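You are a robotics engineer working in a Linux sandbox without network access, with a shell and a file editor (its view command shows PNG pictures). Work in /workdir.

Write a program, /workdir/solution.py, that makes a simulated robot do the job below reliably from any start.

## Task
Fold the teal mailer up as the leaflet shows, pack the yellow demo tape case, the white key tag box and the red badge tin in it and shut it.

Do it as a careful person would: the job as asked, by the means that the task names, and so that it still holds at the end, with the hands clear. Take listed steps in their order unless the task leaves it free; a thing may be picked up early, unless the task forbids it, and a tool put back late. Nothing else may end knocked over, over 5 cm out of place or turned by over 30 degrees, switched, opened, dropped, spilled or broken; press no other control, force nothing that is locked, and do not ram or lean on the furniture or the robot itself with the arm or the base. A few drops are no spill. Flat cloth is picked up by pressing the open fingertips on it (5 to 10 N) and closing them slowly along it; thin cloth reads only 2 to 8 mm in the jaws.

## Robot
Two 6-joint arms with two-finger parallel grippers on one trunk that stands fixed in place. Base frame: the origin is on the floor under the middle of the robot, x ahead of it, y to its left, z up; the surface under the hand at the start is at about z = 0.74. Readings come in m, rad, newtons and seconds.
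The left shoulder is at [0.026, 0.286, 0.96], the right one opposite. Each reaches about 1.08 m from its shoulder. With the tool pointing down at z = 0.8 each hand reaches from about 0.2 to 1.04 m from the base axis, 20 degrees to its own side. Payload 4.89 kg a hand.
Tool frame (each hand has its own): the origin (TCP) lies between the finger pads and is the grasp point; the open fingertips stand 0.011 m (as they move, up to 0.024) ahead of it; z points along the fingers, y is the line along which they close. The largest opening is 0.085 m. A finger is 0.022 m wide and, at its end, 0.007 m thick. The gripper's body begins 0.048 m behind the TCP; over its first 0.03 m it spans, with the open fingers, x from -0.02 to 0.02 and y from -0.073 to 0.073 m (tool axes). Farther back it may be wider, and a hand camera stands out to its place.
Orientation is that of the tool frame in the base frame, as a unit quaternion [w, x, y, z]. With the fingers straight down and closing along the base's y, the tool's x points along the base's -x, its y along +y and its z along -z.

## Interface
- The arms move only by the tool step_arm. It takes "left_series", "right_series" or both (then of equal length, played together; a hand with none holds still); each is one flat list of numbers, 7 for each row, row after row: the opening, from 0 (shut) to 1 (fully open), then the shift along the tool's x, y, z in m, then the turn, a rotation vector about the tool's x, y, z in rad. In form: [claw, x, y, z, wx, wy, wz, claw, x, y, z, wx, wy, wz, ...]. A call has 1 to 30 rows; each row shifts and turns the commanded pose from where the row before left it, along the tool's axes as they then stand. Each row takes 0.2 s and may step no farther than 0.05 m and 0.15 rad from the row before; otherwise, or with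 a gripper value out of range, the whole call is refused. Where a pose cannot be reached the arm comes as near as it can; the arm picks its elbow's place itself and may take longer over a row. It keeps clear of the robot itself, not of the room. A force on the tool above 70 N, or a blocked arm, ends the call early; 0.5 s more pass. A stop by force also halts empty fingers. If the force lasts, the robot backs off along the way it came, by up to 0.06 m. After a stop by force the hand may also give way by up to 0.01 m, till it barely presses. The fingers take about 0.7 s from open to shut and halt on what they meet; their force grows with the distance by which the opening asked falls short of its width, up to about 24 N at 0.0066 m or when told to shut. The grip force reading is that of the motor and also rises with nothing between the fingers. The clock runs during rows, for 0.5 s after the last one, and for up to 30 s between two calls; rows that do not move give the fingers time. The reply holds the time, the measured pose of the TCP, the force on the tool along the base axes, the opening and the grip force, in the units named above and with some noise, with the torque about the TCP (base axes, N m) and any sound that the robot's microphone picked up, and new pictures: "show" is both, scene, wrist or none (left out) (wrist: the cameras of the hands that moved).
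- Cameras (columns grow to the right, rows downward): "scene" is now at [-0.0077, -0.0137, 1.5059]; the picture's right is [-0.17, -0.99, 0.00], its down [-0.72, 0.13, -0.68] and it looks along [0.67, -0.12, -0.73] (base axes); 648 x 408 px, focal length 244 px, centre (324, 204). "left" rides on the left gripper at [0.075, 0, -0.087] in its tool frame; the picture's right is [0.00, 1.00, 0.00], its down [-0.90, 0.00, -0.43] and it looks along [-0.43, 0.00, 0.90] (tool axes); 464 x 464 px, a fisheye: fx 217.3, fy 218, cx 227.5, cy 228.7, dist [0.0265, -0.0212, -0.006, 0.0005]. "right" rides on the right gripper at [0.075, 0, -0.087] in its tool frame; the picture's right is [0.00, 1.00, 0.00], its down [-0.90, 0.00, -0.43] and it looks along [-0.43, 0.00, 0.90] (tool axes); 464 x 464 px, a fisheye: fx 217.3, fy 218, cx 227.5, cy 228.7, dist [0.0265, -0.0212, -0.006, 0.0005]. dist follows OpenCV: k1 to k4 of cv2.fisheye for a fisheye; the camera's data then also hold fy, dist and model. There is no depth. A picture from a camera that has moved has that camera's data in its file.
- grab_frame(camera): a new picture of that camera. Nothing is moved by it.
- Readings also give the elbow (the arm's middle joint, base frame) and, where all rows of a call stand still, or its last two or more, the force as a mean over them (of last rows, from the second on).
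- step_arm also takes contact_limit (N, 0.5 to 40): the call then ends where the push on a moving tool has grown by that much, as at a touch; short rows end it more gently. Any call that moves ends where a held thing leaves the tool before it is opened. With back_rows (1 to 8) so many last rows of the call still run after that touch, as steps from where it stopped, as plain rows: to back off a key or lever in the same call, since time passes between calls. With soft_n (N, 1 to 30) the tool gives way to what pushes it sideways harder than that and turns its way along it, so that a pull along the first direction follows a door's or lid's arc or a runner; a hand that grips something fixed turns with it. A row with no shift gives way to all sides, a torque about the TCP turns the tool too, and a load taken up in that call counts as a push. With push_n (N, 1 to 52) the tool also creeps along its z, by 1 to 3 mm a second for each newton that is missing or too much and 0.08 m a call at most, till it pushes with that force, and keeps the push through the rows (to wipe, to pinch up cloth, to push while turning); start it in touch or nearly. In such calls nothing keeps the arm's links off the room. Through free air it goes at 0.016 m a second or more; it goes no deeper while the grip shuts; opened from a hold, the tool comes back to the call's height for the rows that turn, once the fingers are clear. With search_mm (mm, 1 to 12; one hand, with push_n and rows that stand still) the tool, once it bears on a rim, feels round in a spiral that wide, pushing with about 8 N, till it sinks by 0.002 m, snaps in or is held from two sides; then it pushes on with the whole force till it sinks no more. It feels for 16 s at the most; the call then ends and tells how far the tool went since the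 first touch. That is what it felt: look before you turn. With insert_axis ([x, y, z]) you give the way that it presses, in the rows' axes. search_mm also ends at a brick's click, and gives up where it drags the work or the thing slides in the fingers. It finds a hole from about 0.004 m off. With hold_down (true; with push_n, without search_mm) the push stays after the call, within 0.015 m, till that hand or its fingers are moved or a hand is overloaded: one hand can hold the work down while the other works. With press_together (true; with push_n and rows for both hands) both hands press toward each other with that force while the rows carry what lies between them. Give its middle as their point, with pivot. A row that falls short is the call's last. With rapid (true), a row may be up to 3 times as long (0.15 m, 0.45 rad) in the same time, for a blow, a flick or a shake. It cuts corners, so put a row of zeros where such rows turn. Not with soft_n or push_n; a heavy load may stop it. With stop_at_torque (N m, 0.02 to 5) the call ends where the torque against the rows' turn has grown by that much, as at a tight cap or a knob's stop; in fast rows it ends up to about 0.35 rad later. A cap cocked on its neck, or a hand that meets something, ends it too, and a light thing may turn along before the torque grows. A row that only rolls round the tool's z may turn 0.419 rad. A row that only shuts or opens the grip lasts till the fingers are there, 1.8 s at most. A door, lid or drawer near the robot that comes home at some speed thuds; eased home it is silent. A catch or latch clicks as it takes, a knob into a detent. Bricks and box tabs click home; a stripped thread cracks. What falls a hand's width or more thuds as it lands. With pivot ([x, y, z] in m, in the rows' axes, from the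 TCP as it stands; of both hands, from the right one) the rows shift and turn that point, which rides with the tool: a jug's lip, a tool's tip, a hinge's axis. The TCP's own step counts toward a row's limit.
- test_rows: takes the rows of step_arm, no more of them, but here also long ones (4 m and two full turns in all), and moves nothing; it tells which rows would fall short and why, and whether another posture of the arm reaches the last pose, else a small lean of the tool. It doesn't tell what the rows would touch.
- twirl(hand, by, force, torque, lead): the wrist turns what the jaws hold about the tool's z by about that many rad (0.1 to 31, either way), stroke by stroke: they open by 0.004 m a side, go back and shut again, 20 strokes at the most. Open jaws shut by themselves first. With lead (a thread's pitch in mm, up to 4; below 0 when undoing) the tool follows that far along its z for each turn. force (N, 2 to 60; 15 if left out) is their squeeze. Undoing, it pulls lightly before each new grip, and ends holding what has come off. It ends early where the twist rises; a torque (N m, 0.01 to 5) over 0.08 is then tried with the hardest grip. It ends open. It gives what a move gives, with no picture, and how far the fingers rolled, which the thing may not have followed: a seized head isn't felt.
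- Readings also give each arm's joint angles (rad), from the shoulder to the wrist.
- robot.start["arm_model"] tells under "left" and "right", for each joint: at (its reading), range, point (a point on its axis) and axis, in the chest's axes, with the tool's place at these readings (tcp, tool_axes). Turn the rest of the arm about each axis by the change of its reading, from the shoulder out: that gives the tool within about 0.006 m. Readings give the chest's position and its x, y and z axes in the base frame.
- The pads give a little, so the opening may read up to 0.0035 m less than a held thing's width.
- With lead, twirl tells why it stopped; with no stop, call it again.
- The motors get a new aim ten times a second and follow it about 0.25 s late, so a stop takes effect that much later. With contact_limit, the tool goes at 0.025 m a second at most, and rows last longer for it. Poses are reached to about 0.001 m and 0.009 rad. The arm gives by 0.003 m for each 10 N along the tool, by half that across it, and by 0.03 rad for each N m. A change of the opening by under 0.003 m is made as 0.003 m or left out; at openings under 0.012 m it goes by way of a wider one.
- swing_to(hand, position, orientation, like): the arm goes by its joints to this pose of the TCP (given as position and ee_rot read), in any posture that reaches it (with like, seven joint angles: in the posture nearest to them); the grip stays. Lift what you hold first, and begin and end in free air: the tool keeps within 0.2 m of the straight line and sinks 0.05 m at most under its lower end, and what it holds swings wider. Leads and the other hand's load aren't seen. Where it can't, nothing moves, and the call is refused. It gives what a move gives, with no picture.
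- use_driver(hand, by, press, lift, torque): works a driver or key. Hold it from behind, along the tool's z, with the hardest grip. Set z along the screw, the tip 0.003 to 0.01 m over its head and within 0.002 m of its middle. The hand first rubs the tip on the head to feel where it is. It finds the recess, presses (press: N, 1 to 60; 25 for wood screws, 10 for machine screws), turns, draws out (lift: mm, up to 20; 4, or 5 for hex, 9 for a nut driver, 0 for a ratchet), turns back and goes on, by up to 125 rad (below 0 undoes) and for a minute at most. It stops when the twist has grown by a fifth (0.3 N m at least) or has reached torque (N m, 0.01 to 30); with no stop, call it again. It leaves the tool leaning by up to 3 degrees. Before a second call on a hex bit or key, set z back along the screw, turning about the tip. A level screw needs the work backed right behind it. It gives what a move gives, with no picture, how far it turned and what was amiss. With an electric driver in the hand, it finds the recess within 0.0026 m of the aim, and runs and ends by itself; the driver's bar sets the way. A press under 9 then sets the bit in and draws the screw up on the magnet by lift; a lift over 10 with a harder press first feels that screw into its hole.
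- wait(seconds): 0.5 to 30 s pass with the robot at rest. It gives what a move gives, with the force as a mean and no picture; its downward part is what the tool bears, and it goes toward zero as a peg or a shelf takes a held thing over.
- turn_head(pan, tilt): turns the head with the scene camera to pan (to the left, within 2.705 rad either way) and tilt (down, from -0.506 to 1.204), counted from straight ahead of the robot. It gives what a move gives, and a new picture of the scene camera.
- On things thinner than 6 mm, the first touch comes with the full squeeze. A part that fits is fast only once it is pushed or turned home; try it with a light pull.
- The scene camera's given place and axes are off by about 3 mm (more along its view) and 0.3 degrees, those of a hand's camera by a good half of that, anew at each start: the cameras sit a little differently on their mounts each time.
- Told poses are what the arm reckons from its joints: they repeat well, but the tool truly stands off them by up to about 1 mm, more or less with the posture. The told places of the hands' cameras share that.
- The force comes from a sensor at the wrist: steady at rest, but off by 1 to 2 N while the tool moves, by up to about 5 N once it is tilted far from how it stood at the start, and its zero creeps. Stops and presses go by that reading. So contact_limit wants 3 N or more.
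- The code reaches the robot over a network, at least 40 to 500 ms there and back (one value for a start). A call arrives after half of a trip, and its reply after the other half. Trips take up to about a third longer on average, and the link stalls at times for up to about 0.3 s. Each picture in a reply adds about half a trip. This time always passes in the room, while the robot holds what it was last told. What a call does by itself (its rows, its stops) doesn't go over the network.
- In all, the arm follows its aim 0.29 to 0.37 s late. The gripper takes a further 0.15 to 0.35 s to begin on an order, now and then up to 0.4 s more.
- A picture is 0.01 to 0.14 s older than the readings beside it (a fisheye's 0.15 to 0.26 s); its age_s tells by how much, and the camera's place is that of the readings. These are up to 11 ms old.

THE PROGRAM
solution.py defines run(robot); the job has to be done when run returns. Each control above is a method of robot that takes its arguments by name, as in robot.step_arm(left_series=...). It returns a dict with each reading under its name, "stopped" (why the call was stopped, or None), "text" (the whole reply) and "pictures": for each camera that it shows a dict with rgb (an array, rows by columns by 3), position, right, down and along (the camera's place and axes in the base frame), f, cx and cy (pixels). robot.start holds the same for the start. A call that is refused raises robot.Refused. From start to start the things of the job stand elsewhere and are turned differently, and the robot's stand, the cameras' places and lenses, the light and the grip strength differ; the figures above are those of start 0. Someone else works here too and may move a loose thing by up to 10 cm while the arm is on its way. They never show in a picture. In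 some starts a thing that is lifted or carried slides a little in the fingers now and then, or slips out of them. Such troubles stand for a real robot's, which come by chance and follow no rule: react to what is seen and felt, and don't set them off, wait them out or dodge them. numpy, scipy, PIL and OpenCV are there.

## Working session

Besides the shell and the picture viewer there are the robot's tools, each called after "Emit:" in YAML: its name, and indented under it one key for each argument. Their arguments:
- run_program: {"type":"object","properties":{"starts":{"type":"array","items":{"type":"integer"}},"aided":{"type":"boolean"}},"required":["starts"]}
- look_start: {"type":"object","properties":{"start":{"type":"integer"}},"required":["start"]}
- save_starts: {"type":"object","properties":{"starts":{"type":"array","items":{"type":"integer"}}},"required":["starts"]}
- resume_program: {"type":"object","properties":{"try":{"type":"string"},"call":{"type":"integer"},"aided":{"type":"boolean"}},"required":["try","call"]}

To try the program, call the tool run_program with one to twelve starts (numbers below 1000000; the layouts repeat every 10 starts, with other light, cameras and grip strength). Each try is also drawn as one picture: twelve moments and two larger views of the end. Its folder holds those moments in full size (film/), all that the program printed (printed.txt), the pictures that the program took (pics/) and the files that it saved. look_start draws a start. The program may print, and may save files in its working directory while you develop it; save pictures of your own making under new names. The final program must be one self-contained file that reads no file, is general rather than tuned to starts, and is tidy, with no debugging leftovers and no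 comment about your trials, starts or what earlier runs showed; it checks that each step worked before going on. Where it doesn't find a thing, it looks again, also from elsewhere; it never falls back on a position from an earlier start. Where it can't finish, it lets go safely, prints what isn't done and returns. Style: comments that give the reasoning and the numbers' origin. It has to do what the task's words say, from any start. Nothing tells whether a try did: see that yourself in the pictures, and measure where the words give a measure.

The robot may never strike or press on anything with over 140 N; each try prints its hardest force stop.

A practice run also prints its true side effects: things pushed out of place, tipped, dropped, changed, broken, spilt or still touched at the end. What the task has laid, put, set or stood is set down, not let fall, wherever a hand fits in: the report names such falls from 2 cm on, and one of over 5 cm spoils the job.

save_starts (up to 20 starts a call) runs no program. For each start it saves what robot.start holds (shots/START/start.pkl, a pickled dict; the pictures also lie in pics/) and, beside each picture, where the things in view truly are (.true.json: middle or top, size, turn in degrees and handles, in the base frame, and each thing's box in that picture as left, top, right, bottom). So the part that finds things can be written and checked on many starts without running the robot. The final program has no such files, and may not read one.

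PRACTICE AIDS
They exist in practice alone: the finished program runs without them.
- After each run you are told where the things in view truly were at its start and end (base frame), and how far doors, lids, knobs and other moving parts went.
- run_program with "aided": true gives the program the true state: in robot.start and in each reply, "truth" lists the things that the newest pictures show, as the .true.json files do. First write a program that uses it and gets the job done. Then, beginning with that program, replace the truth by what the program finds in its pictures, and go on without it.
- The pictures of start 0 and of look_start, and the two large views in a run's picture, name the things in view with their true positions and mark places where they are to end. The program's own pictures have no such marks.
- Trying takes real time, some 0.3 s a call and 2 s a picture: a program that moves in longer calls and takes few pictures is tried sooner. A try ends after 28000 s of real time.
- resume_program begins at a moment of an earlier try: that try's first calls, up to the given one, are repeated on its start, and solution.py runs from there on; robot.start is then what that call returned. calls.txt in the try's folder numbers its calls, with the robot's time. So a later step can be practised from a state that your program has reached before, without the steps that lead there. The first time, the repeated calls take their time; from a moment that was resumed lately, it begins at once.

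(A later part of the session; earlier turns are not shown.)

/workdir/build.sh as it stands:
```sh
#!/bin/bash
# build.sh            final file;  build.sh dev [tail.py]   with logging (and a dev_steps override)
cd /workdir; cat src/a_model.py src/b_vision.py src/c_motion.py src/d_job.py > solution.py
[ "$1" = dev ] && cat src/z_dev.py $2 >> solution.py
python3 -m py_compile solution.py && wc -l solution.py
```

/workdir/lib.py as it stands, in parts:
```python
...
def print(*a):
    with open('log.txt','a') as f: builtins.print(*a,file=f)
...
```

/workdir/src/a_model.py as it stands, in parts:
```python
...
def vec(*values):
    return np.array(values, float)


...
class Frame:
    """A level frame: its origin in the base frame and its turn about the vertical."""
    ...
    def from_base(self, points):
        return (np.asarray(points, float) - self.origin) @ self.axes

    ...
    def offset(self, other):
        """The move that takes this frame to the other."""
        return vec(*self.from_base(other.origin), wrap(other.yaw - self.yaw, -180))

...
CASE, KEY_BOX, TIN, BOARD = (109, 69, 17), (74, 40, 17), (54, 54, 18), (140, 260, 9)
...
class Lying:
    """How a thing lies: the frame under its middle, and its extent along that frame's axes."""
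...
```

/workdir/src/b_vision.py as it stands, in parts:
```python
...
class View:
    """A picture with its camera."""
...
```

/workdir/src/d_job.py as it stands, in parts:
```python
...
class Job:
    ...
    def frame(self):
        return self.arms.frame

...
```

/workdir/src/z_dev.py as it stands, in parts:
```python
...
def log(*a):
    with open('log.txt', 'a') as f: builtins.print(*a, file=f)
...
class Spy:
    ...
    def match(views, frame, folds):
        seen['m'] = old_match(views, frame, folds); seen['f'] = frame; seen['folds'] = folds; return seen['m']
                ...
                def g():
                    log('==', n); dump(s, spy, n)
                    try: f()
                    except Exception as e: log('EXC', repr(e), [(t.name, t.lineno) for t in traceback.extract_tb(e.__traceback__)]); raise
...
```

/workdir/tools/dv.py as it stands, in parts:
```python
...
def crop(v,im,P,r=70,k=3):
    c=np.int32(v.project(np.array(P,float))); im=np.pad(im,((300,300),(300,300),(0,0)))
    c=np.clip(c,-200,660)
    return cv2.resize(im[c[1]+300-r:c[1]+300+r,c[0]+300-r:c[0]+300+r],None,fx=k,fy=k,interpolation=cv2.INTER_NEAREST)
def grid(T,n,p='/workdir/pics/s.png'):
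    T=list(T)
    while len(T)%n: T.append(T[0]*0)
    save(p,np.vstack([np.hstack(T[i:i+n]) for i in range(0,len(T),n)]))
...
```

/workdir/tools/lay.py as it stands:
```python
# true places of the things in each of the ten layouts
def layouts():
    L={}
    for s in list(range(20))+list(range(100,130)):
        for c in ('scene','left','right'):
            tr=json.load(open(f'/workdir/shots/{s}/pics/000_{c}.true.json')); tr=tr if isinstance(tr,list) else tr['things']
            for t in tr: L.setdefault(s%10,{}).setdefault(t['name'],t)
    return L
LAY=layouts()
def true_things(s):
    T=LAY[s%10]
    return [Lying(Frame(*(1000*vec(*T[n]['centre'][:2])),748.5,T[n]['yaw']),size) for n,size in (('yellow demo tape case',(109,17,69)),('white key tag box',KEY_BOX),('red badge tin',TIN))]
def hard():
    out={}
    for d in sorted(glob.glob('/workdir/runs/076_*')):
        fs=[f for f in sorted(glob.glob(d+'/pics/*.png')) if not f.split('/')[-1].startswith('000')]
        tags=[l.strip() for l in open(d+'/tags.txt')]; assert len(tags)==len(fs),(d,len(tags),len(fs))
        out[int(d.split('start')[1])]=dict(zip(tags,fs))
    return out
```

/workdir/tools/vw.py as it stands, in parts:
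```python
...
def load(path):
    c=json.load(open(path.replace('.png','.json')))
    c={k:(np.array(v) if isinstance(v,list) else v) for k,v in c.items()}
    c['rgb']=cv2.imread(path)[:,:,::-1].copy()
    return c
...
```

```bash
cd /workdir && sed -n 420,830p src/d_job.py; cat src/z_dev.py tools/data_tail.py
```

```text
    def roll_side_wall(self, hand, flat):
        """Ends with the jaws astride the wall, deep in the mailer and nearly shut."""
        s = hand.side
        crease = Crease((HALF_U * s, 0, CARD / 2), (s, 0, 0), UP)

        def axes(lean):
            return leaning_aside(lean, s)

        def lifting(angle):
            # The panel bows at its top crease while it pushes the ears in, so midway the finger stays further in.
            out = np.interp(angle, (10, 40, 70, 90), (133, 118, 118, 130))
            return crease.push(angle, out, axes(52 - 0.08 * angle), (0, np.clip(angle - 65, -45, 0), 0))

        def finger(u, w, lean, gap):
            """The pose with the inner finger's pad at (u, w)."""
            return Pose(vec(s * (u + gap / 2 * cos(lean)), 0, w - gap / 2 * sin(lean)), axes(lean), gap)

        if flat:
            under = (275, -55, 60), (262, -55, -24), (230, -52, -24)
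            hand.go(*(Pose(vec(s * u, v, w), axes(52)) for u, v, w in under), step=25)
            hand.go(*map(lifting, range(0, 91, 10)), step=10)
            hand.go(finger(82, 132, 45, 0), finger(68, 125, 42, 0), finger(52, 112, 38, 0), step=8)
            # The jaws open about the inner finger, so that the outer one comes to stand behind the outer wall.
            hand.go(*(finger(52, 112, 38, gap) for gap in (15, 30, 45, 60, 68)), step=8, rest=2)
        else:
            hand.go(finger(170, 150, 45, 76), finger(135, 85, 45, 76))
            hand.go(finger(95, 105, 45, 76), finger(52, 112, 38, 68), step=8)
        hand.go(finger(39, 94, 30, 68), finger(34, 74, 20, 68), step=6)
        hand.go(finger(33, 59, 12, 66), finger(37, 45, 5, 60), finger(41, 38, 0, 56), step=5)
        # The inner finger follows the inner wall's lower edge down and outward, the outer one keeps its place.
        down = (52, 33), (48, 28), (44, 24), (40, 20), (36, 17), (33, 15)
        hand.go(*(finger(97 - gap, w, 0, gap) for gap, w in down), rest=2)
        home = (28, 16), (24, 18), (20, 20), (16, 20), (12, 19)
        hand.go(*(finger(96 - gap, w, 0, gap) for gap, w in home for _ in range(3)))

    # ---- packing

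    def contents(self, frame=None):
        return [Lying((frame or self.frame).moved(*offset), size) for offset, size in self.packed.values()]

    def walls(self):
        """The open mailer as solids: its four walls, the lid with its wings, and the flap."""
        parts = [(0, -HALF_V, (187, 3, 74)), (-WALL_U, 0, (12, 118, 74)), (WALL_U, 0, (12, 118, 74)),
                 (0, HALF_V + 3, (187, 9, 74)), (0, HALF_V + 3, (160, 9, 252))]
        return [Lying(self.frame.moved(u, v), size) for u, v, size in parts] + [
            Lying(self.frame.moved(0, HALF_V + 3, 76), (288, 9, 105))]

    def holds(self, frame):
        """Whether a place lies within the mailer's walls."""
        return Lying(self.frame, (170, 118, 0)).covers(frame.origin)

    def level_under(self, point):
        supports = [Lying(self.frame, (170, 118, CARD)), self.board, *self.contents()]
        return max([self.frame.origin[2]] + [lying.top() for lying in supports if lying.covers(point)])

    def look_inside(self):
        """Views into the mailer from its left, where neither the lid nor the standing case is in the way."""
        hand, views = self.left, []
        beside = Pose(vec(-220, -15, 150), leaning(15, 180))
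        if hand.pose.tip[0] < -150:
            hand.go(beside)
        for u in (-20, 30):
            hand.go(replace(beside, tip=vec(u, -12, 105)))
            views += self.arms.look(hand)
        hand.go(beside)
        return views

    def look_at(self, area):
        """One slanting view cannot tell a standing case from one that lies flat; a second from above can."""
        hand, views = self.left, []
        hand.go(hand.pose.shifted(0, 0, max(0, HIGH - 40 - hand.pose.tip[2])))
        for aside in ((-110, -110 if area.origin[1] > 50 else 110), (0, 0)):
            away = area.origin[:2] + aside - hand.first_axis
            post = hand.first_axis + unit(away) * min(np.linalg.norm(away), 820)    # its reach at this height
            hand.go(Pose(HIGH * UP, tool(UP), OPEN, Frame(*post, area.origin[2], -90)))
            views += self.arms.look(hand)
        return views

    def stray(self, view):
        """A frame on the mailer's floor where there is something besides the packed things, or None."""
        for lying in self.contents():
            view.disregard(lying)
        floor, grain = self.frame.moved(0, 0, CARD + 10), 2
        uncovered = view.plan(np.float32(view.teal < -0.5), floor, (80, 50), grain)
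        share, frame = peak(patch(uncovered, 30 / grain, 30 / grain), floor, grain)
        return frame.moved(0, 0, -10) if share > 0.8 else None

    def find(self, thing):
        """Looks for a thing where it was last seen, then in and round the mailer and the board.

        Returns the views that show it; none if it lies in the mailer so askew that only its presence is seen."""
        places = [self.last_seen[thing].frame] if thing in self.last_seen else []
        places += [self.board.frame, *(self.frame.moved(u, v) for u, v in ((0, 0), (-170, -70), (-170, 170))),
                   *(self.board.frame.moved(u, v) for u, v in ((0, -190), (-150, 0)))]
        for place in places:
            if inside := self.holds(place):
                views = self.look_inside()
                areas = [self.frame.moved(0, 0, CARD)] + [lying.frame.moved(0, 0, lying.size[2])
                                                          for lying in self.contents() if lying.size[2] < 30]
            else:
                areas = [Frame(*place.origin[:2], self.level_under(place.origin), -90)]
                views = self.look_at(areas[0])
            certainty, lying = best_of(thing.search(views, area, (90, 60) if inside else (170, 170)) for area in areas)
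            seen = lying.frame.origin
            if certainty > SURE and self.edge.from_base(seen)[1] > 0:
                # Seen from the camera, the thing slides along the line of sight as its level is put right.
                sight = seen - views[-1].place
                spot = seen + sight * (self.level_under(seen) - seen[2]) / sight[2]
                self.last_seen[thing] = Lying(Frame(*spot, lying.frame.yaw), lying.size)
                return views
            if inside and (spot := self.stray(views[-1])):
                self.last_seen[thing] = Lying(spot, lying.size)
                return []
        raise Trouble('it is not to be seen')

    def grasps(self, lying):
        """The ways to take a thing, each as the thing turned so that the jaws close along its u, and the pose.

        The jaws' links, 145 mm across when wide open, fit into the mailer only lengthwise. So the key box is taken
        by its length, which leaves the front of the mailer to the case."""
        (length, width, height), turned = lying.size, self.frame.offset(lying.frame)[3]
        if length == width:
            size, yaws = lying.size, np.arange(-120, 90, 30)
        elif length < OPEN - 8:
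            size, yaws = lying.size, turned + vec(0, 180)
        else:
            size, yaws = (width, length, height), turned + vec(90, -90)
        # Leaning gives reach, and keeps the hand's body off the upright lid.
        for lean, yaw in itertools.product((16, 28) if size[0] < 30 else (8,), sorted(wrap(yaws, -180), key=abs)):
            if -150 < yaw < 85:     # from beyond these the wrist's travel would not last to the mailer
                frame = Frame(*lying.frame.origin, self.frame.yaw + yaw)
                gap = min(OPEN, size[0] + (12 if self.holds(frame) else 24))
                yield Lying(frame, size), Pose(vec(0, 0, max(4, height - 20)), leaning(lean), gap, frame)

    @staticmethod
    def clearance(pose, solids):
        points = pose.frame.to_base(pose.hull())
        return min((solid.distance(points) for solid in solids), default=np.inf)

    def choose_grasp(self, thing):
        """The thing as it would be held and the grasp with the most room, or None if the hand cannot get at it."""
        others = [lying for other, lying in self.last_seen.items() if other is not thing and other not in self.packed]
        solids, best = self.walls() + self.contents() + others, None
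        most = -3 if self.holds(self.last_seen[thing].frame) else 0     # the mailer gives way to a finger's graze
        for held, grasp in self.grasps(self.last_seen[thing]):
            room = min(10, *(self.clearance(grasp.backed(by), solids) for by in (0, 50, 100)))
            if room > most and self.left.reaches(grasp.backed(100), grasp):
                most, best = room, (held, grasp)
        return best

    def choose_spot(self, held, grasp):
        """Where to set a thing down, midway between the side walls: its v, the height of its support and its turn.

        The case stands along the front, short of where the flap comes down; the flat things are stacked behind it.
        A case that has fallen flat goes in lengthwise, against the back wall."""
        width, length, height = held.size
        yaw, depth = (-90, width) if width < 30 else (0, length)
        wish = -28 if width < 30 else 19
        places = range(round(depth / 2) - 46, 54 - round(depth / 2)) or [5]
        for v in sorted(places, key=lambda v: abs(v - wish)):
            spot = Lying(self.frame.moved(0, v, CARD, yaw), held.size)
            under = max((other for other in self.contents() if spot.overlaps(other)), key=Lying.top, default=None)
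            floor = under.top() - self.frame.origin[2] if under else CARD
            hand = replace(grasp, gap=width + 9, frame=self.frame.moved(0, v, floor, yaw))
            if (floor + height < LID_HINGE and (not under or under.covers(spot.frame.origin, -4))
                    and self.clearance(hand, self.contents()) > 2):
                return v, floor, yaw
        raise Trouble('there is no room for it in the mailer')

    def pack(self, thing):
        """Ends when the thing is seen in the mailer. One that slips is taken again, wherever the hand fits in."""
        hand, set_down = self.left, False
        for _ in range(7):
            views = self.find(thing)
            self.watch_mailer()
            lying = self.last_seen[thing]
            choice = views and not (set_down and self.holds(lying.frame)) and self.choose_grasp(thing)
            if not choice:
                if not self.holds(lying.frame):
                    raise Trouble('the hand cannot get at it')
                self.packed[thing] = self.frame.offset(lying.frame), lying.size
                return
            try:
                if taken := self.pick_up(thing, views, *choice):
                    self.put_in(*taken)
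                    set_down = True
                    self.last_seen[thing] = replace(lying, frame=self.frame)
            except Slipped:
                self.last_seen[thing] = replace(lying, frame=self.frame.moved(*hand.pose.tip[:2]))
                hand.gripping = False
                hand.go(hand.pose.opened(0).backed(80))
        raise Trouble('it keeps getting away')

    def pick_up(self, thing, views, held, grasp):
        """Returns the thing as held and the grasp, or None if it was not there to be taken."""
        hand, near = self.left, grasp.backed(95 - grasp.tip[2] / 2)
        hand.go(near.shifted(0, 0, HIGH - 40 - near.tip[2]), near)
        if not self.holds(held.frame):
            certainty, self.last_seen[thing] = thing.refine(views + self.arms.look(hand), self.last_seen[thing])
            if certainty < SURE or not (choice := self.choose_grasp(thing)):
                return None
            held, grasp = choice
        hand.go(grasp.backed(held.size[2] - grasp.tip[2] + 15), step=20)
        if hand.feel(grasp, 5, step=5):
            # Just short of the goal it is the support that was met; higher up, the thing itself.
            short = held.frame.from_base(self.frame.to_base(hand.pose.tip))[2] - grasp.tip[2]
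            hand.go(hand.pose.backed(3))
            if short > 8:
                hand.go(hand.pose.backed(80))
                return None
        if hand.grip(held.size[0]):
            return held, grasp
        hand.release(grasp.gap)
        hand.go(hand.pose.backed(80))
        return None

    def watch_mailer(self):
        """The idle right hand keeps track of the mailer, which nothing holds during packing."""
        self.inspect(hands=[self.right])

    def put_in(self, held, grasp):
        hand, (v, floor, yaw) = self.left, self.choose_spot(held, grasp)

        def carrying(u, v, bottom):
            return replace(grasp, frame=self.frame.moved(u, v, bottom, yaw))

        # The way leads round the lid's left wing, with the thing 25 mm above the walls.
        hand.go(hand.pose.shifted(0, 0, 40), step=20)
        way = [hand.pose.shifted(0, 0, 60 - self.frame.offset(held.frame)[2])]
        if not self.holds(held.frame):
            aside = min(-240, way[0].tip[0])
            way += [replace(way[0], tip=vec(aside, *way[0].tip[1:])), carrying(aside, -15, 100)]
        hand.go(*way, step=30)
        self.watch_mailer()
        hand.go(carrying(0, min(v, 0) - 5 * (v > 0), 100), step=30)
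        self.watch_mailer()
        for place in (v, v + 8, v - 8):
            hand.go(carrying(0, place - 4 * (place > 10), 88), step=12, rest=1)
            if not hand.feel(carrying(0, place, floor + 12), 5, step=5):
                hand.feel(carrying(0, place, floor - 8), 3)
            # A thing that has slid down in the fingers lands a little early; on a wall or the case, 35 mm or more.
            if hand.pose.tip[2] - grasp.tip[2] < floor + 28:
                break
        else:
            raise Trouble('it does not go down into the mailer')
        hand.release(held.size[0] + 9)
        hand.go(hand.pose.backed(100 - 0.6 * grasp.tip[2]), step=15)

    # ---- the lid

    def fold_lid_panels(self):
        self.left.go(self.lookout(self.left).shifted(0, 0, 30))
        self.inspect()
        for hand in self.hands:
            self.fold(f'{hand.name} wing', 88, 72, lambda: self.overbend_wing(hand))
        self.fold('flap', 40, 24, self.bend_flap)
        self.leave_wall(self.left)

    def overbend_wing(self, hand):
        self.take_side_wall(self.arms.other(hand))
        s = hand.side
        crease, axes = Crease((82 * s, HALF_V, 118), (s, 0, 0), FRONT), leaning_aside(60, s)

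        def at(angle, off=0):
            return crease.push(angle, 45, axes, off=off)

        behind = at(-5, 8)
        hand.go(Pose(vec(230 * s, 0, 150), axes), Pose(vec(210 * s, behind.tip[1], 140), axes), behind)
        hand.go(*map(at, (0, 15, 30)), step=6)
        hand.go(*map(at, (*range(45, 151, 15), 158)), step=8, rest=2)
        self.arms.wait(SET_TIME)
        hand.go(*map(at, range(143, 70, -15)), Pose(vec(150 * s, 10, 130), axes), step=10)

    @staticmethod
    def flap_crease(lid):
        return vec(0, HALF_V, LID_HINGE) + LID_DEPTH * slanted(lid)

    def bend_flap(self):
< truncated lines 279-305 >
...f)

        self.arms.go({hand: [at(hand, 14).shifted(120 * hand.side, 0, 130), at(hand, 14).backed(70), at(hand, 14)]
                      for hand in self.hands})
        self.arms.go({hand: [at(hand, -push)] for hand in self.hands}, step=3, rest=3)
        self.arms.frame = self.frame.moved(0, push)
        self.arms.go({hand: [at(hand, 14), at(hand, 14).backed(70), at(hand, 14).shifted(120 * hand.side, 0, 130)]
                      for hand in self.hands})

    def shut_lid(self):
        rests = 0, 40
        for _ in range(3):
            self.tuck_flap(*rests)
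            # A flap that has come down outside the front wall lets the lid spring half open.
            self.tell_apart(self.hands, ('lid', 'flap'), (85, 90), (46, 60))
            self.inspect()
            if self.folds['lid'] > 68:
                self.folds['flap'] = 90
                self.fold('lid', 89, 84, self.press_lid)
                return
            rests = self.folds['lid'], 60
        raise Trouble('the flap does not go into the mailer')

    def tuck_flap(self, lid_rest, flap_rest):
        """Open jaws astride the corner of lid and flap hold the flap tucked in and swing the lid down."""
        hand, camera, tucked = self.right, vec(1, 0, 0), 114

        def astride(lid, flap, slack=0):
            """The near finger on the flap, but 8 mm over the front wall, and the far finger `slack` off the lid."""
            lean = np.interp(lid, (25, 60, 74), (0, 25, 12))
            jaws, on_lid, on_flap, corner = outward(lean), outward(lid), outward(lid + flap), self.flap_crease(lid)
            near = (corner + min(45, corner[2] - 82) * slanted(lid + flap)
                    + on_flap * (CARD / 2 + 7.5 * max(0, jaws @ on_flap)))
            gap = min(70, ((corner - near) @ on_lid + CARD / 2) / (jaws @ on_lid) + slack)
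            return Pose(near + jaws * gap / 2, tool(slanted(lean), camera), gap)

        def by_far_finger(place, gap=78):
            return Pose(place - outward(12) * gap / 2, tool(slanted(12), camera), gap)

        start = astride(lid_rest, flap_rest, 14).backed(25)
        for _ in range(3):
            self.square_up()
            squared = self.frame
            hand.go(replace(start, tip=vec(200, -20, 290)), start.shifted(0, -20, 50))
            self.inspect(hands=[self.left])
            if self.frame is squared:
                break
            self.inspect()
        # Left free, the mailer would slide away from the jaws. It is held down by the outer edge of its left wall.
        on_wall = Pose(vec(-99, -35, 84), leaning(25, 180))
        self.left.go(on_wall.shifted(-40, 0, 40), on_wall)
        if self.left.feel(on_wall.shifted(0, 0, -20)):
            self.left.press(15)
        # The lid gives by 8 degrees as the flap is bent under it. Beyond 40 the flap would catch on the front wall.
        lid = min(lid_rest + 8, 40)
        hand.go(start)
        hand.go(*(astride(np.interp(flap - flap_rest, (0, 30), (lid_rest + 2, lid)), flap, 14)
                  for flap in np.linspace(flap_rest, 110, 8)),
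                astride(lid + 1, tucked, 6), astride(lid + 2, tucked), step=6, rest=3)
        # The flap's tip enters the mailer at 55 degrees. The hand then rocks back, till the tip is 25 mm deep.
        swing = np.arange(74, lid + 4, -3)[::-1]
        hand.go(*(astride(angle, np.interp(angle, (64, 74), (tucked, 106))) for angle in swing), step=4, rest=1)
        # The near finger leaves the flap to the front wall, and the far one takes the lid down.
        far = hand.pose.tip + outward(12) * hand.gap / 2
        hand.go(*(by_far_finger(far, gap) for gap in np.linspace(hand.gap, 78, 6)), rest=2)
        hand.feel(by_far_finger(vec(0, far[1], 77)), 20, step=4)
        hand.go(hand.pose.shifted(0, 0, 130), step=15)

    def press_lid(self):
        hand, on_lid = self.right, Pose(vec(0, -40, 92), tool(UP))
        hand.go(on_lid.shifted(0, 0, 100))
        if not hand.feel(on_lid, 10, step=5):
            hand.feel(on_lid.shifted(0, 0, -24), 10)
        height = hand.pose.tip[2]
        self.arms.wait(SET_TIME)
        hand.go(hand.pose.shifted(0, 0, 16), step=4)
        hand.go(on_lid.shifted(0, 0, 100))
        # The shut lid is felt at 75.5 mm; a wing or the flap caught on something would hold it higher.
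        if height > 80:
            raise Trouble('something holds the lid up')

    def let_go(self):
        """Sets down what is carried, lets go of what is held and takes the hands clear."""
        for hand in self.hands:
            try:
                if hand.held > 12:
                    hand.feel(hand.pose.shifted(0, 0, -hand.pose.tip[2]), step=5)
                if hand.gripping:
                    hand.release(hand.gap + 15)
                hand.go(hand.pose.backed(70), step=15)
                hand.go(hand.pose.shifted(0, 0, max(0, HIGH - 60 - hand.pose.tip[2])))
            except Trouble as trouble:
                print(f'The {hand.name} hand stays where it is: {trouble}.')


def run(robot):
    job = Job(robot)
    steps = job.steps()
    for number, (name, step) in enumerate(steps):
        try:
            step()
        except Trouble as trouble:
            print(f'Could not {name}: {trouble}.')
            print('Not done:', '; '.join(name for name, _ in steps[number:]))
            job.let_go()
            return
    print('The mailer is folded, packed and shut.')


# ======================= DEV ONLY =======================
import time, builtins, traceback
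np.set_printoptions(precision=1, suppress=True, linewidth=200)
def log(*a):
    with open('log.txt', 'a') as f: builtins.print(*a, file=f)
SHORT={'teal mailer ':'','right ':'R','left ':'L','front ':'F','back ':'B','outer wall':'out','inner wall':'in','wall top':'top','lid wing':'wing','tuck flap':'flap'}
def short(n):
    for k, v in SHORT.items(): n = n.replace(k, v)
    return n
class Spy:
    def __init__(s, r):
        s.r, s.start, s.Refused, s.T, s.n, s.job = r, r.start, r.Refused, {}, 0, None
        s.take(r.start)
        if 'arm_model' not in s.start: s.start = {**s.start, 'arm_model': {h: {'point': [[0, 0, 0]]} for h in SIDES}}
    def take(s, r):
        s.fresh = {t['name'] for t in r.get('truth') or []}
        for t in r.get('truth') or []:
            o = s.T.get(t['name'])
            if o and 'centre' in t and 'now' not in t and np.linalg.norm(vec(*o['centre']) - t['centre']) > 0.012 and 'mailer ' not in t['name']:
                log('     ~ truth', t['name'], 1000 * vec(*o['centre']), '->', 1000 * vec(*t['centre']), t['yaw'], 'tilt', t.get('tilt'))
            s.T[t['name']] = t
    def __getattr__(s, k):
        def f(**kw):
            r = getattr(s.r, k)(**kw); s.n += 1; s.take(r)
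            extra = ' ; '.join(l for l in r['text'].split('\n') if not l.startswith(('left_', 'right_', 'clock', 'chest', 'head pan', 'left joints allow', 'right joints allow')))
            extra = extra.replace('the force on the tool changed by as much as was asked', 'TOUCH')
            extra = re.sub(r'; the commanded pose.*', '', extra)
            if k == 'grab_frame':
                import json
                with open('truth.txt', 'a') as f: f.write(json.dumps({'n': s.n, 'pos': [float(x) for x in r['pictures'][kw['camera']]['position']], 'T': s.T}) + '\n')
            if k == 'test_rows' and s.show_tests: log('#%d test_rows' % s.n, {a: b for a, b in r.items() if a != 'text'}, r['text'][:400]); s.show_tests -= 1
            if k == 'step_arm' and s.job:
                o = []
                for h in s.job.hands:
                    if h.name + '_series' in kw:
                        q = r[h.name + '_ee_rot']; R = Rotation.from_quat([*q[1:], q[0]]).as_matrix(); g = 1000 * r[h.name + '_finger_gap']
                        tip = s.job.frame.from_base(1000 * vec(*r[h.name + '_position']) + R[:, 2] * tip_ahead(min(g, 85)))
                        o.append('%s %s F %s%s' % (h.name[0], tip, vec(*r[h.name + '_contact_force']) @ s.job.frame.axes, ' gap %.1f' % g if g > .5 else ''))
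                log('#%d t%.0f' % (s.n, r['clock']), ' | '.join(o), extra[:130])
                if s.verbose and (f := truth_frame(s)):
                    m = s.T['teal mailer']
                    log('        ', ', '.join('%s %.0f%s' % (short(n), t['now'], '?' * (n not in s.fresh)) for n, t in sorted(s.T.items()) if 'now' in t and any(w in n for w in s.verbose)),
                        'box', s.job.frame.from_base(1000 * vec(*m['centre'])), 'yaw', m['yaw'], 'tilt', m.get('tilt'))
            elif 'heard' in extra: log('#%d' % s.n, k, extra[:100])
            return r
        return f
    show_tests = 0; verbose = ()
def truth_frame(spy, name='teal mailer'):
    t = spy.T.get(name)
    return t and Frame(*(1000 * vec(*t['centre'][:2])), 740, t['yaw'])
def spy_on(job, spy):
    spy.job = job
    def err(f):
        t = truth_frame(spy)
        return t.offset(f) if t else vec(*f.origin, f.yaw)
    def wrapm(name, after):
        old = getattr(job, name)
        def new(*a, **k):
            t = time.process_time(); r = old(*a, **k); after(r, a, time.process_time() - t); return r
        setattr(job, name, new)
    seen = {}
    g = globals(); old_match = g['mailer_match']
    def match(views, frame, folds):
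        seen['m'] = old_match(views, frame, folds); seen['f'] = frame; seen['folds'] = folds; return seen['m']
    g['mailer_match'] = match
    def mail(tag):
        def after(r, a, dt):
            tr = {short(n): t['now'] for n, t in spy.T.items() if 'now' in t}
            names = {'back wall', 'lid', *(a[2] if tag == 'mailer' else ())}
            log('  V #%d' % spy.n, tag, r, 'match %.2f' % seen['m'], 'seen err', err(seen['f']), 'used', err(job.frame),
                ', '.join('%s %.0f/%s' % (short(n), seen['folds'][n], tr.get(short(n))) for n in names if n in seen['folds']), '%.1fs' % dt)
        return after
    wrapm('blank_in', mail('blank')); wrapm('blank_stayed', mail('stayed')); wrapm('mailer_in', mail('mailer'))
    def sv(r, a, dt):
        b = spy.T.get('order board')
        log('  V survey edge', job.edge.origin, job.edge.yaw, 'board', job.board.frame.origin, job.board.frame.yaw, 'true', b and 1000 * vec(*b['centre']), 'work', job.work_spot.origin)
    wrapm('survey', sv)
    for th in THINGS:
        for m in ('search', 'refine'):
            def mk(th=th, m=m, old=getattr(th, m)):
                def new(views, *a):
                    depth[0] += 1; t0 = time.process_time(); q, l = old(views, *a); depth[0] -= 1
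                    t = spy.T.get(th.name)
                    if not depth[0]:
                        e = np.r_[l.frame.origin + (0, 0, l.size[2] / 2) - 1000 * vec(*t['centre']), wrap(l.frame.yaw - t['yaw'], -90, 180) * ('tin' not in th.name)] if t else l.frame.origin
                        log('  V #%d' % spy.n, m, th.name, '%.2f' % q, 'err', e, l.size, 'tilt', t and t.get('tilt'), '%.1fs' % (time.process_time() - t0))
                    return q, l
                return new
            setattr(th, m, mk())
    def state(r, a, dt):
        f = truth_frame(spy)
        if f: log('  S', ', '.join('%s %.0f%s' % (short(n), t['now'], '?' * (n not in spy.fresh)) for n, t in sorted(spy.T.items()) if 'now' in t and abs(t['now']) > 2),
            [(n.split()[-1], f.from_base(1000 * vec(*t['centre'])).round().tolist(), round(t['yaw'] - f.yaw), t.get('tilt')) for n, t in spy.T.items() if any(n == x.name for x in THINGS) and 'right outer wall' in job.folds])
    for n in ('fold_end_walls', 'fold_ears', 'lock_side_wall', 'pack', 'fold_lid_panels', 'shut_lid'): wrapm(n, state)
depth = [0]
real_run, RealJob = run, Job
def run(robot):
    spy = Spy(robot)
    class DevJob(RealJob):
        def __init__(s, r):
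            RealJob.__init__(s, r); spy_on(s, spy)
        def steps(s):
            out = dev_steps(s, spy) or RealJob.steps(s)
            def mk(n, f):
                def g():
                    log('==', n); dump(s, spy, n)
                    try: f()
                    except Exception as e: log('EXC', repr(e), [(t.name, t.lineno) for t in traceback.extract_tb(e.__traceback__)]); raise
                return g
            return [(n, mk(n, f)) for n, f in out]
    globals()['Job'] = DevJob
    real_run(spy)
def plain(x):
    if isinstance(x, Frame): return 'Frame(%r,%r,%r,%r)' % (*map(float, x.origin), float(x.yaw))
    if isinstance(x, Lying): return 'Lying(%s,%s)' % (plain(x.frame), plain(x.size))
    if isinstance(x, np.ndarray): return 'np.array(%r)' % x.tolist()
    if isinstance(x, dict): return '{%s}' % ','.join('%s:%s' % (plain(k), plain(v)) for k, v in x.items())
    if isinstance(x, (tuple, list)): return '(%s)' % ''.join(plain(v) + ',' for v in x)
    if isinstance(x, np.generic): return repr(x.item())
    if any(x is t for t in THINGS): return 'THINGS[%d]' % THINGS.index(x)
    return repr(x)
def dump(job, spy, name):
    st = {'job': {k: v for k, v in vars(job).items() if k not in ('arms', 'hands', 'left', 'right') and not callable(v)}, 'frame': job.frame,
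          'hands': [{k: v for k, v in vars(h).items() if k != 'arms'} for h in job.hands]}
    with open('state.txt', 'a') as f: f.write('%d|%s|%s\n' % (spy.n, name, plain(st)))
def restore(job, spy, n, name, st):
    vars(job).update(st['job']); job.arms.frame = st['frame']; spy.n = n
    for h, d in zip(job.hands, st['hands']): vars(h).update(d)
    steps = RealJob.steps(job)
    return steps[[x[0] for x in steps].index(name):]
def dev_steps(job, spy): return None
def dev_steps(job, spy):
    def collect():
        tags = open('tags.txt', 'w')
        def note(*t): builtins.print(*t, file=tags, flush=True)
        next(job.overviews()); note('over left'); note('over right')
        T = spy.T; L, R = job.hands
        job.arms.frame = Frame(685, -200, 740, -90)
        R.go(Pose(vec(215, 60, 240), tool(UP)))
        lay = [Lying(Frame(*(1000 * vec(*T[th.name]['centre'][:2])), 749, T[th.name]['yaw']), size) for th, size in zip(THINGS, ((109, 17, 69), KEY_BOX, TIN))]
        for k, (th, l) in enumerate(zip(THINGS, lay)):
            job.look_at(Frame(*l.frame.origin, -90)); note(k, 'A'); note(k, 'B')
            for tag, aside in (('C', (-70, -60)), ('D', (-20, 70))):
                L.go(Pose(vec(0, 0, 170), tool(UP), OPEN, Frame(*(l.frame.origin + (*aside, 0)), -90))); job.arms.look(L); note(k, tag)
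            job.last_seen = {th: l}
            if c := job.choose_grasp(th):
                g = c[1]; near = g.backed(95 - g.tip[2] / 2)
                L.go(near.shifted(0, 0, 80), near); job.arms.look(L); note(k, 'E')
                L.go(near.shifted(0, 0, 120))
        x, y, _ = lay[2].frame.origin
        L.go(Pose(vec(0, 0, 300), tool(UP), OPEN, Frame(600, y + 330, 740, -90)))
        job.arms.call('turn_head', pan=float(np.arctan2(y, x)), tilt=0.8); note('scene')
        R.go(Pose(vec(0, 0, 280), tool(UP), OPEN, Frame(min(x, 720), y - 120, 740, -90))); job.arms.look(R); note('right')
    return [('collect', collect)]
```

```bash
cd /workdir && ./build.sh && nproc && cat > /tmp/b.py <<'E'
exec(open('/workdir/tools/dv.py').read()); exec(open('/workdir/tools/lay.py').read())
H=hard(); T=[]
for s in (71,74,109,132):
    for x in ('0 A','0 B','1 B','1 E','scene'):
        k=int(x[0]) if x[0].isdigit() else 1
        t=true_things(s)[k]; v=View(load(H[s][x])); 
        r=50 if x=='scene' else 100
        T.append(cv2.resize(crop(v,np.uint8(v.rgb),t.frame.origin,r,3),(300,300),interpolation=cv2.INTER_AREA))
grid(T,5)
E
python3 /tmp/b.py
```

```text
1582 solution.py
2
```

View /workdir/pics/s.png

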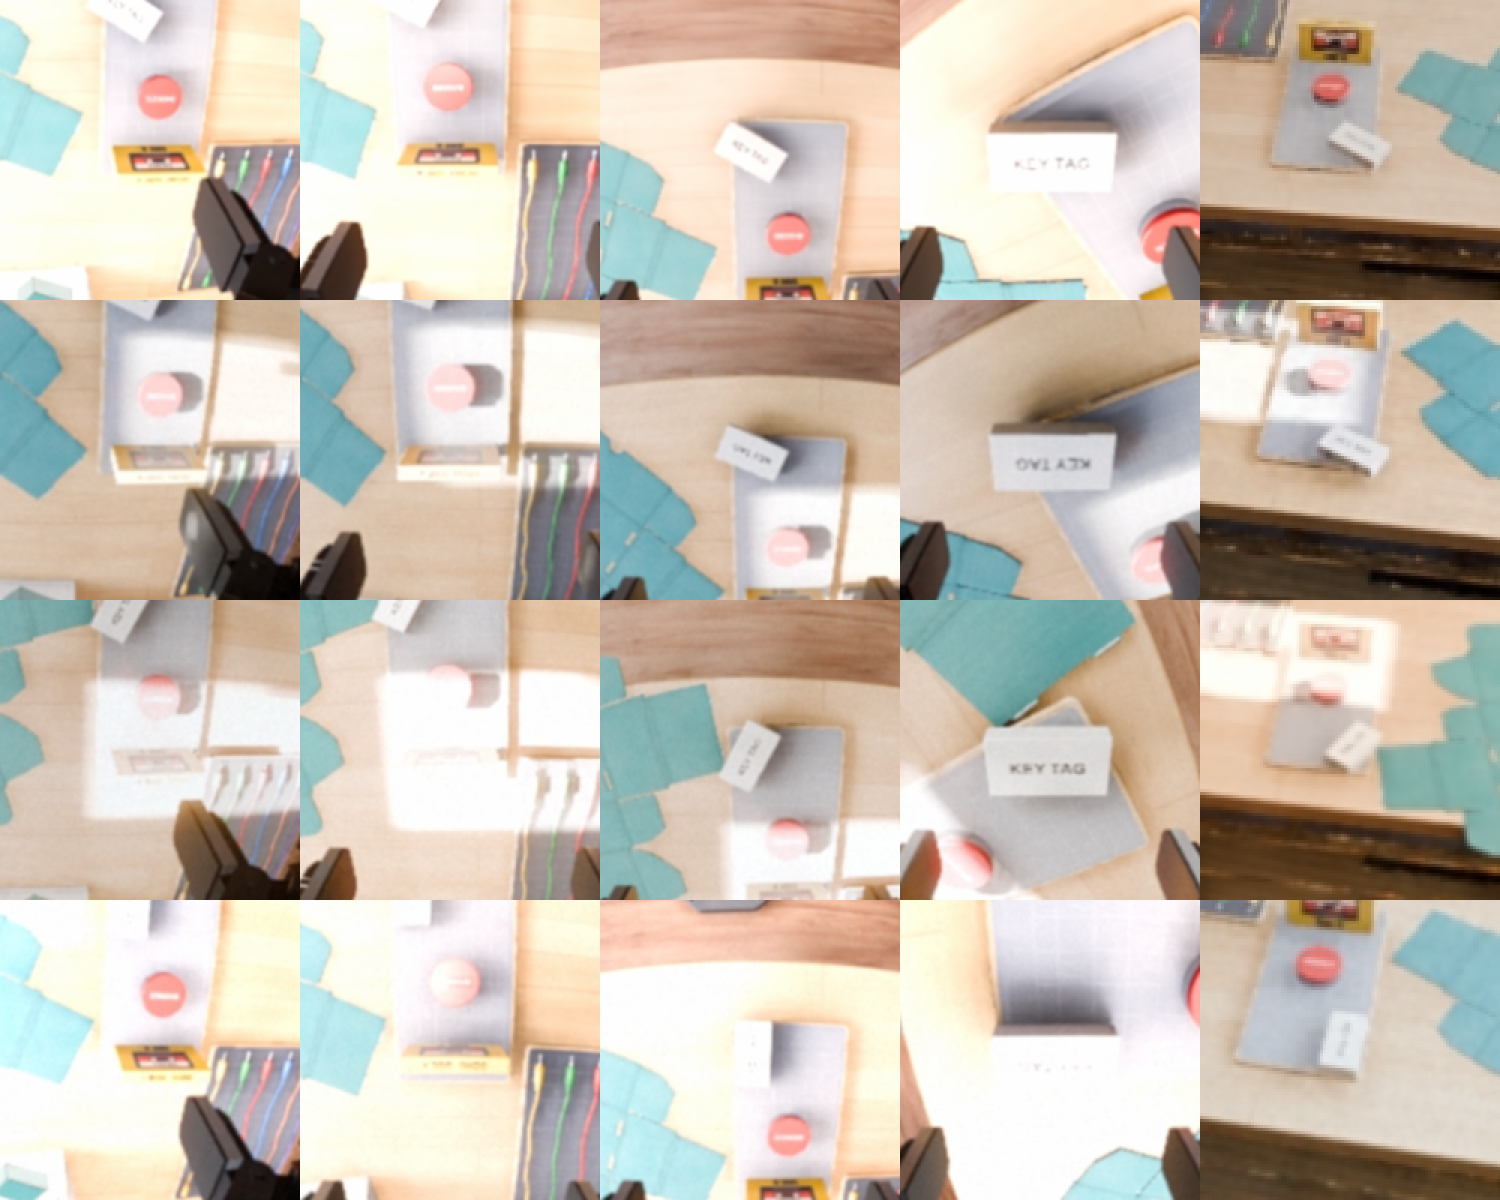

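```bash
cd /workdir && ls runs | tail -60 | tr '\n' ' '; echo; for d in runs/0[5-7]*; do [ -f $d/truth.txt ] && [ -f $d/log.txt ] && echo $d $(grep -c 'V #.* search' $d/log.txt) $(grep -c 'V #.* refine' $d/log.txt) $(tail -1 $d/truth.txt | wc -c); done; grep -E 'search|refine' runs/070_start60/log.txt; ls runs/070_start60/pics | head -12
```

```text
048_start33 048_start34 048_start35 049_start36 049_start37 049_start38 049_start39 049_start42 050_start36 051_start36 052_start36 053_start36 054_start36 055_start36 056_start36 057_start36 058_start37 059_start37 060_start37 061_start37 062_start50 062_start51 062_start52 062_start53 063_start37 064_start54 064_start55 064_start56 065_start55 066_start55 067_start55 068_start55 069_start55 070_start57 070_start58 070_start59 070_start60 070_start61 071_start70 071_start71 071_start72 071_start73 071_start74 071_start75 071_start76 071_start77 071_start78 071_start79 076_start106 076_start109 076_start117 076_start124 076_start132 076_start151 076_start152 076_start153 076_start168 076_start177 076_start71 076_start74 
runs/050_start36 0 0 3946
runs/051_start36 0 0 4647
runs/052_start36 0 0 4647
runs/053_start36 0 0 4646
runs/054_start36 0 0 4634
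runs/055_start36 0 0 4395
runs/056_start36 0 0 4813
runs/057_start36 0 0 4805
runs/058_start37 6 9 5729
runs/059_start37 3 2 5710
runs/060_start37 10 3 5708
runs/061_start37 12 8 6791
runs/062_start50 6 6 5702
runs/062_start51 7 6 5532
runs/062_start52 6 6 6068
runs/062_start53 6 6 5905
runs/063_start37 9 3 5904
runs/065_start55 0 0 4802
runs/066_start55 0 0 4472
runs/068_start55 0 0 4470
runs/069_start55 0 0 4460
runs/070_start57 10 3 5726
runs/070_start58 10 3 5869
runs/070_start59 11 4 5533
runs/070_start60 12 5 5693
runs/070_start61 10 3 5740
runs/076_start106 0 0 6970
runs/076_start109 0 0 6802
runs/076_start117 0 0 6640
runs/076_start124 0 0 6279
runs/076_start132 0 0 6819
runs/076_start151 0 0 5782
runs/076_start152 0 0 6929
runs/076_start153 0 0 6822
runs/076_start168 0 0 6717
runs/076_start177 0 0 6640
runs/076_start71 0 0 5782
runs/076_start74 0 0 6278
  V #4 search yellow demo tape case 0.98 err [-1.5 -5.1  0.5 -0.8] (109, 17, 69) tilt 0 0.2s
  V #4 search white key tag box 1.00 err [-0.2 -2.9  0.5  0. ] (74, 40, 17) tilt 0 2.7s
  V #4 search red badge tin 0.98 err [-0.5 -4.2  0.  -0. ] (54, 54, 18) tilt 0 0.1s
  V #187 search yellow demo tape case 0.98 err [ 0.  -0.6  0.5 -0.4] (109, 17, 69) tilt 0 0.2s
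  V #194 refine yellow demo tape case 0.99 err [-1.1 -1.   0.5 -0.8] (109, 17, 69) tilt 0 0.1s
  V #219 search yellow demo tape case 0.90 err [-1.7 -7.9  0.3  1.1] (109, 17, 69) tilt 0 0.2s
  V #229 search white key tag box 1.10 err [-0.7 -3.7  0.5 -2. ] (74, 40, 17) tilt 0 2.9s
  V #236 refine white key tag box 1.11 err [ 1.6 -2.6  0.5  0. ] (74, 40, 17) tilt 0 0.5s
  V #255 search white key tag box 0.89 err [ 1.3 -0.  -6.5 -1. ] (74, 40, 17) tilt 10 3.1s
  V #262 refine white key tag box 0.96 err [ 3.5 -1.3 -6.5 -7. ] (74, 40, 17) tilt 10 0.4s
  V #276 search white key tag box 0.98 err [ 0.2 -1.2 -6.5 -1. ] (74, 40, 17) tilt 10 2.8s
  V #283 refine white key tag box 0.90 err [ 3.  -0.5 -6.5 -6. ] (74, 40, 17) tilt 10 0.4s
  V #309 search white key tag box 1.27 err [-1.   0.2  0.3 -0.2] (74, 40, 17) tilt 0 2.4s
  V #319 search red badge tin 0.99 err [-0.1 -2.4  0.  -0. ] (54, 54, 18) tilt 0 0.1s
  V #326 refine red badge tin 0.99 err [ 0.3 -2.2  0.  -0. ] (54, 54, 18) tilt 0 0.1s
  V #351 search red badge tin 0.90 err [  3.3 -10.5 -17.2  -0. ] (54, 54, 18) tilt 0 0.1s
  V #351 search red badge tin 1.00 err [ 0.2 -0.3 -0.2 -0. ] (54, 54, 18) tilt 0 0.1s
000_left.json
000_left.png
000_right.json
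000_right.png
000_scene.json
000_scene.png
003_left.json
003_left.png
004_right.json
004_right.png
008_left.json
008_left.png
```

```bash
cd /workdir && cat > tools/cases.py <<'E'
# every thing-search of the aided full runs, and the hard-light set: dict(tag,k,far,near,true,size,tilt,inside,T)
NAMES=('yellow demo tape case','white key tag box','red badge tin')
SIZES=((109,17,69),KEY_BOX,TIN)
def truth_of(T,k):
    t=T[NAMES[k]]; c=1000*vec(*t['centre']); size=SIZES[k]
    if k==0 and t.get('tilt',0)>45: size=CASE
    if k==1 and t.get('tilt',0)>45: size=(74,17,40)
    return Lying(Frame(c[0],c[1],c[2]-size[2]/2,t['yaw']),size), t.get('tilt',0)
def full_cases():
    out=[]
    for d in sorted(glob.glob('/workdir/runs/070_*')+glob.glob('/workdir/runs/063_*')+glob.glob('/workdir/runs/062_*')+glob.glob('/workdir/runs/061_*')+glob.glob('/workdir/runs/060_*')):
        fs=[f for f in sorted(glob.glob(d+'/pics/*.png')) if not f.split('/')[-1].startswith('000')]
        G=[(json.loads(l),f) for l,f in zip(open(d+'/truth.txt'),fs)]; G=[(j['n'],f,j['T']) for j,f in G if 'left' in f.split('/')[-1]]
        last={}; done=set()
        for l in open(d+'/log.txt'):
            m=re.match(r'  V #(\d+) (search|refine) (.*?) (-?\d\.\d\d)',l)
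            if not m or (m[1],m[2],m[3]) in done: continue
            done.add((m[1],m[2],m[3])); n=int(m[1]); k=NAMES.index(m[3]); g=[x for x in G if x[0]<=n]
            if NAMES[k] not in g[-1][2]: continue
            t,tilt=truth_of(g[-1][2],k); mt=g[-1][2]['teal mailer']; M=Frame(*(1000*vec(*mt['centre'][:2])),740,mt['yaw'])
            if m[2]=='search':
                survey=n<20 and len(g)==1
                c=dict(tag=d[-11:]+'#%d'%n,k=k,far=[x[1] for x in g[-1 if survey else -2:]],near=None,true=t,tilt=tilt,T=g[-1][2],M=M,old=float(m[4]),
                       kind='survey' if survey else 'inside' if np.linalg.norm(M.from_base(t.frame.origin)[:2])<90 else 'board')
                out.append(c); last[k]=c
            elif k in last: last[k]['near']=g[-1][1]
    return out
def hard_cases():
    return [dict(tag='hard%d'%s,k=k,far=[h[f'{k} A'],h[f'{k} B']],scene=h['scene'],near=h.get(f'{k} E'),true=true_things(s)[k],tilt=0,kind='hard',h=h) for s,h in hard().items() for k in range(3)]
import functools
@functools.lru_cache(40)
def VW(f): return View(load(f))
E
cat > /tmp/pre.py <<'E'
for f in ('dv','lay','cases'): exec(open(f'/workdir/tools/{f}.py').read())
import time
E
cat > /tmp/c.py <<'E'
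exec(open('/tmp/pre.py').read())
C=full_cases(); T=[]
from collections import Counter
print(Counter((c['kind'],c['k'],c['near'] is not None) for c in C))
for c in C:
    if c['kind']=='inside':
        print(c['tag'],c['k'],c['tilt'],c['true'].size,c['M'].offset(c['true'].frame),c['old'])
        if c['tag'][:3]=='070' and len(T)<20:
          for f in c['far']:
            v=VW(f); T.append(cv2.resize(crop(v,np.uint8(v.rgb),c['true'].frame.origin,110,1),(240,240)))
grid(T,6)
E
python3 /tmp/c.py
```

```text
Counter({('inside', 1, False): 15, ('board', 1, True): 14, ('board', 0, True): 12, ('board', 2, True): 12, ('inside', 0, False): 9, ('survey', 0, False): 9, ('survey', 1, False): 9, ('survey', 2, False): 9, ('inside', 2, False): 7, ('inside', 2, True): 5, ('inside', 1, True): 1})
060_start37#270 0 0 (109, 17, 69) [  3.  -26.    2.5   1. ] 0.96
060_start37#312 1 0 (74, 40, 17) [   1.    16.     2.5 -180. ] 0.63
060_start37#326 1 0 (74, 40, 17) [   1.    16.     2.5 -180. ] 0.55
060_start37#332 1 0 (74, 40, 17) [   1.    16.     2.5 -180. ] 0.57
060_start37#338 1 0 (74, 40, 17) [   1.    16.     2.5 -180. ] 0.5
060_start37#344 1 0 (74, 40, 17) [   1.    16.     2.5 -180. ] 0.6
060_start37#350 1 0 (74, 40, 17) [   1.    16.     2.5 -180. ] 0.44
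060_start37#356 1 0 (74, 40, 17) [   1.    16.     2.5 -180. ] 0.49
061_start37#270 0 0 (109, 17, 69) [  3.  -26.    2.5   2. ] 0.93
061_start37#312 1 0 (74, 40, 17) [   0.    17.     2.5 -175. ] 0.78
061_start37#350 2 157 (54, 54, 18) [-57.  29.  13.  29.] 0.04
061_start37#357 2 157 (54, 54, 18) [-57.  29.  13.  29.] 0.82
061_start37#376 2 157 (54, 54, 18) [-57.  29.  13.  29.] 0.73
061_start37#395 2 157 (54, 54, 18) [-57.  29.  13.  29.] 0.69
061_start37#414 2 157 (54, 54, 18) [-57.  29.  13.  29.] 0.8
061_start37#433 2 157 (54, 54, 18) [-57.  29.  13.  29.] 0.63
062_start51#276 1 0 (74, 40, 17) [  -2.    16.     2.5 -177. ] 0.81
063_start37#270 0 0 (109, 17, 69) [  1.  -25.    2.5  -2. ] 0.93
063_start37#299 0 0 (109, 17, 69) [ -4.  -25.    2.5   0. ] 0.93
063_start37#341 1 0 (74, 40, 17) [   0.    16.     2.5 -176. ] 1.16
063_start37#370 1 0 (74, 40, 17) [   1.    20.     2.5 -180. ] 1.27
063_start37#408 2 180 (54, 54, 18) [-52.  20.   3. -10.] 0.0
070_start57#219 0 0 (109, 17, 69) [  6.  -30.    2.5   1. ] 0.88
070_start57#261 1 0 (74, 40, 17) [   2.    20.     2.5 -179. ] 1.28
070_start57#303 2 0 (54, 54, 18) [ 2. 22. 20.  0.] 0.89
070_start58#219 0 0 (109, 17, 69) [ -4.  -30.    2.5   0. ] 0.86
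070_start58#261 1 0 (74, 40, 17) [ 0.  17.   2.5 -1. ] 1.2
070_start58#303 2 0 (54, 54, 18) [ 0. 15. 20.  0.] 0.95
070_start59#217 0 0 (109, 17, 69) [  2.  -27.    2.5   0. ] 0.93
070_start59#259 1 0 (74, 40, 17) [   2.    19.     2.5 -180. ] 1.32
070_start59#327 2 0 (54, 54, 18) [ 1. 20. 20. 15.] 0.89
070_start60#219 0 0 (109, 17, 69) [ -0.5 -27.    2.5   0. ] 0.9
070_start60#309 1 0 (74, 40, 17) [ 0.7 19.   2.5  4. ] 1.27
070_start60#351 2 0 (54, 54, 18) [ 1.7 20.  20.   1. ] 0.9
070_start61#227 0 0 (109, 17, 69) [ -0.  -28.    2.5  -2. ] 0.96
070_start61#269 1 0 (74, 40, 17) [  1.   19.    2.5 179. ] 1.2
070_start61#311 2 0 (54, 54, 18) [ 2. 18. 20.  0.] 0.88
```

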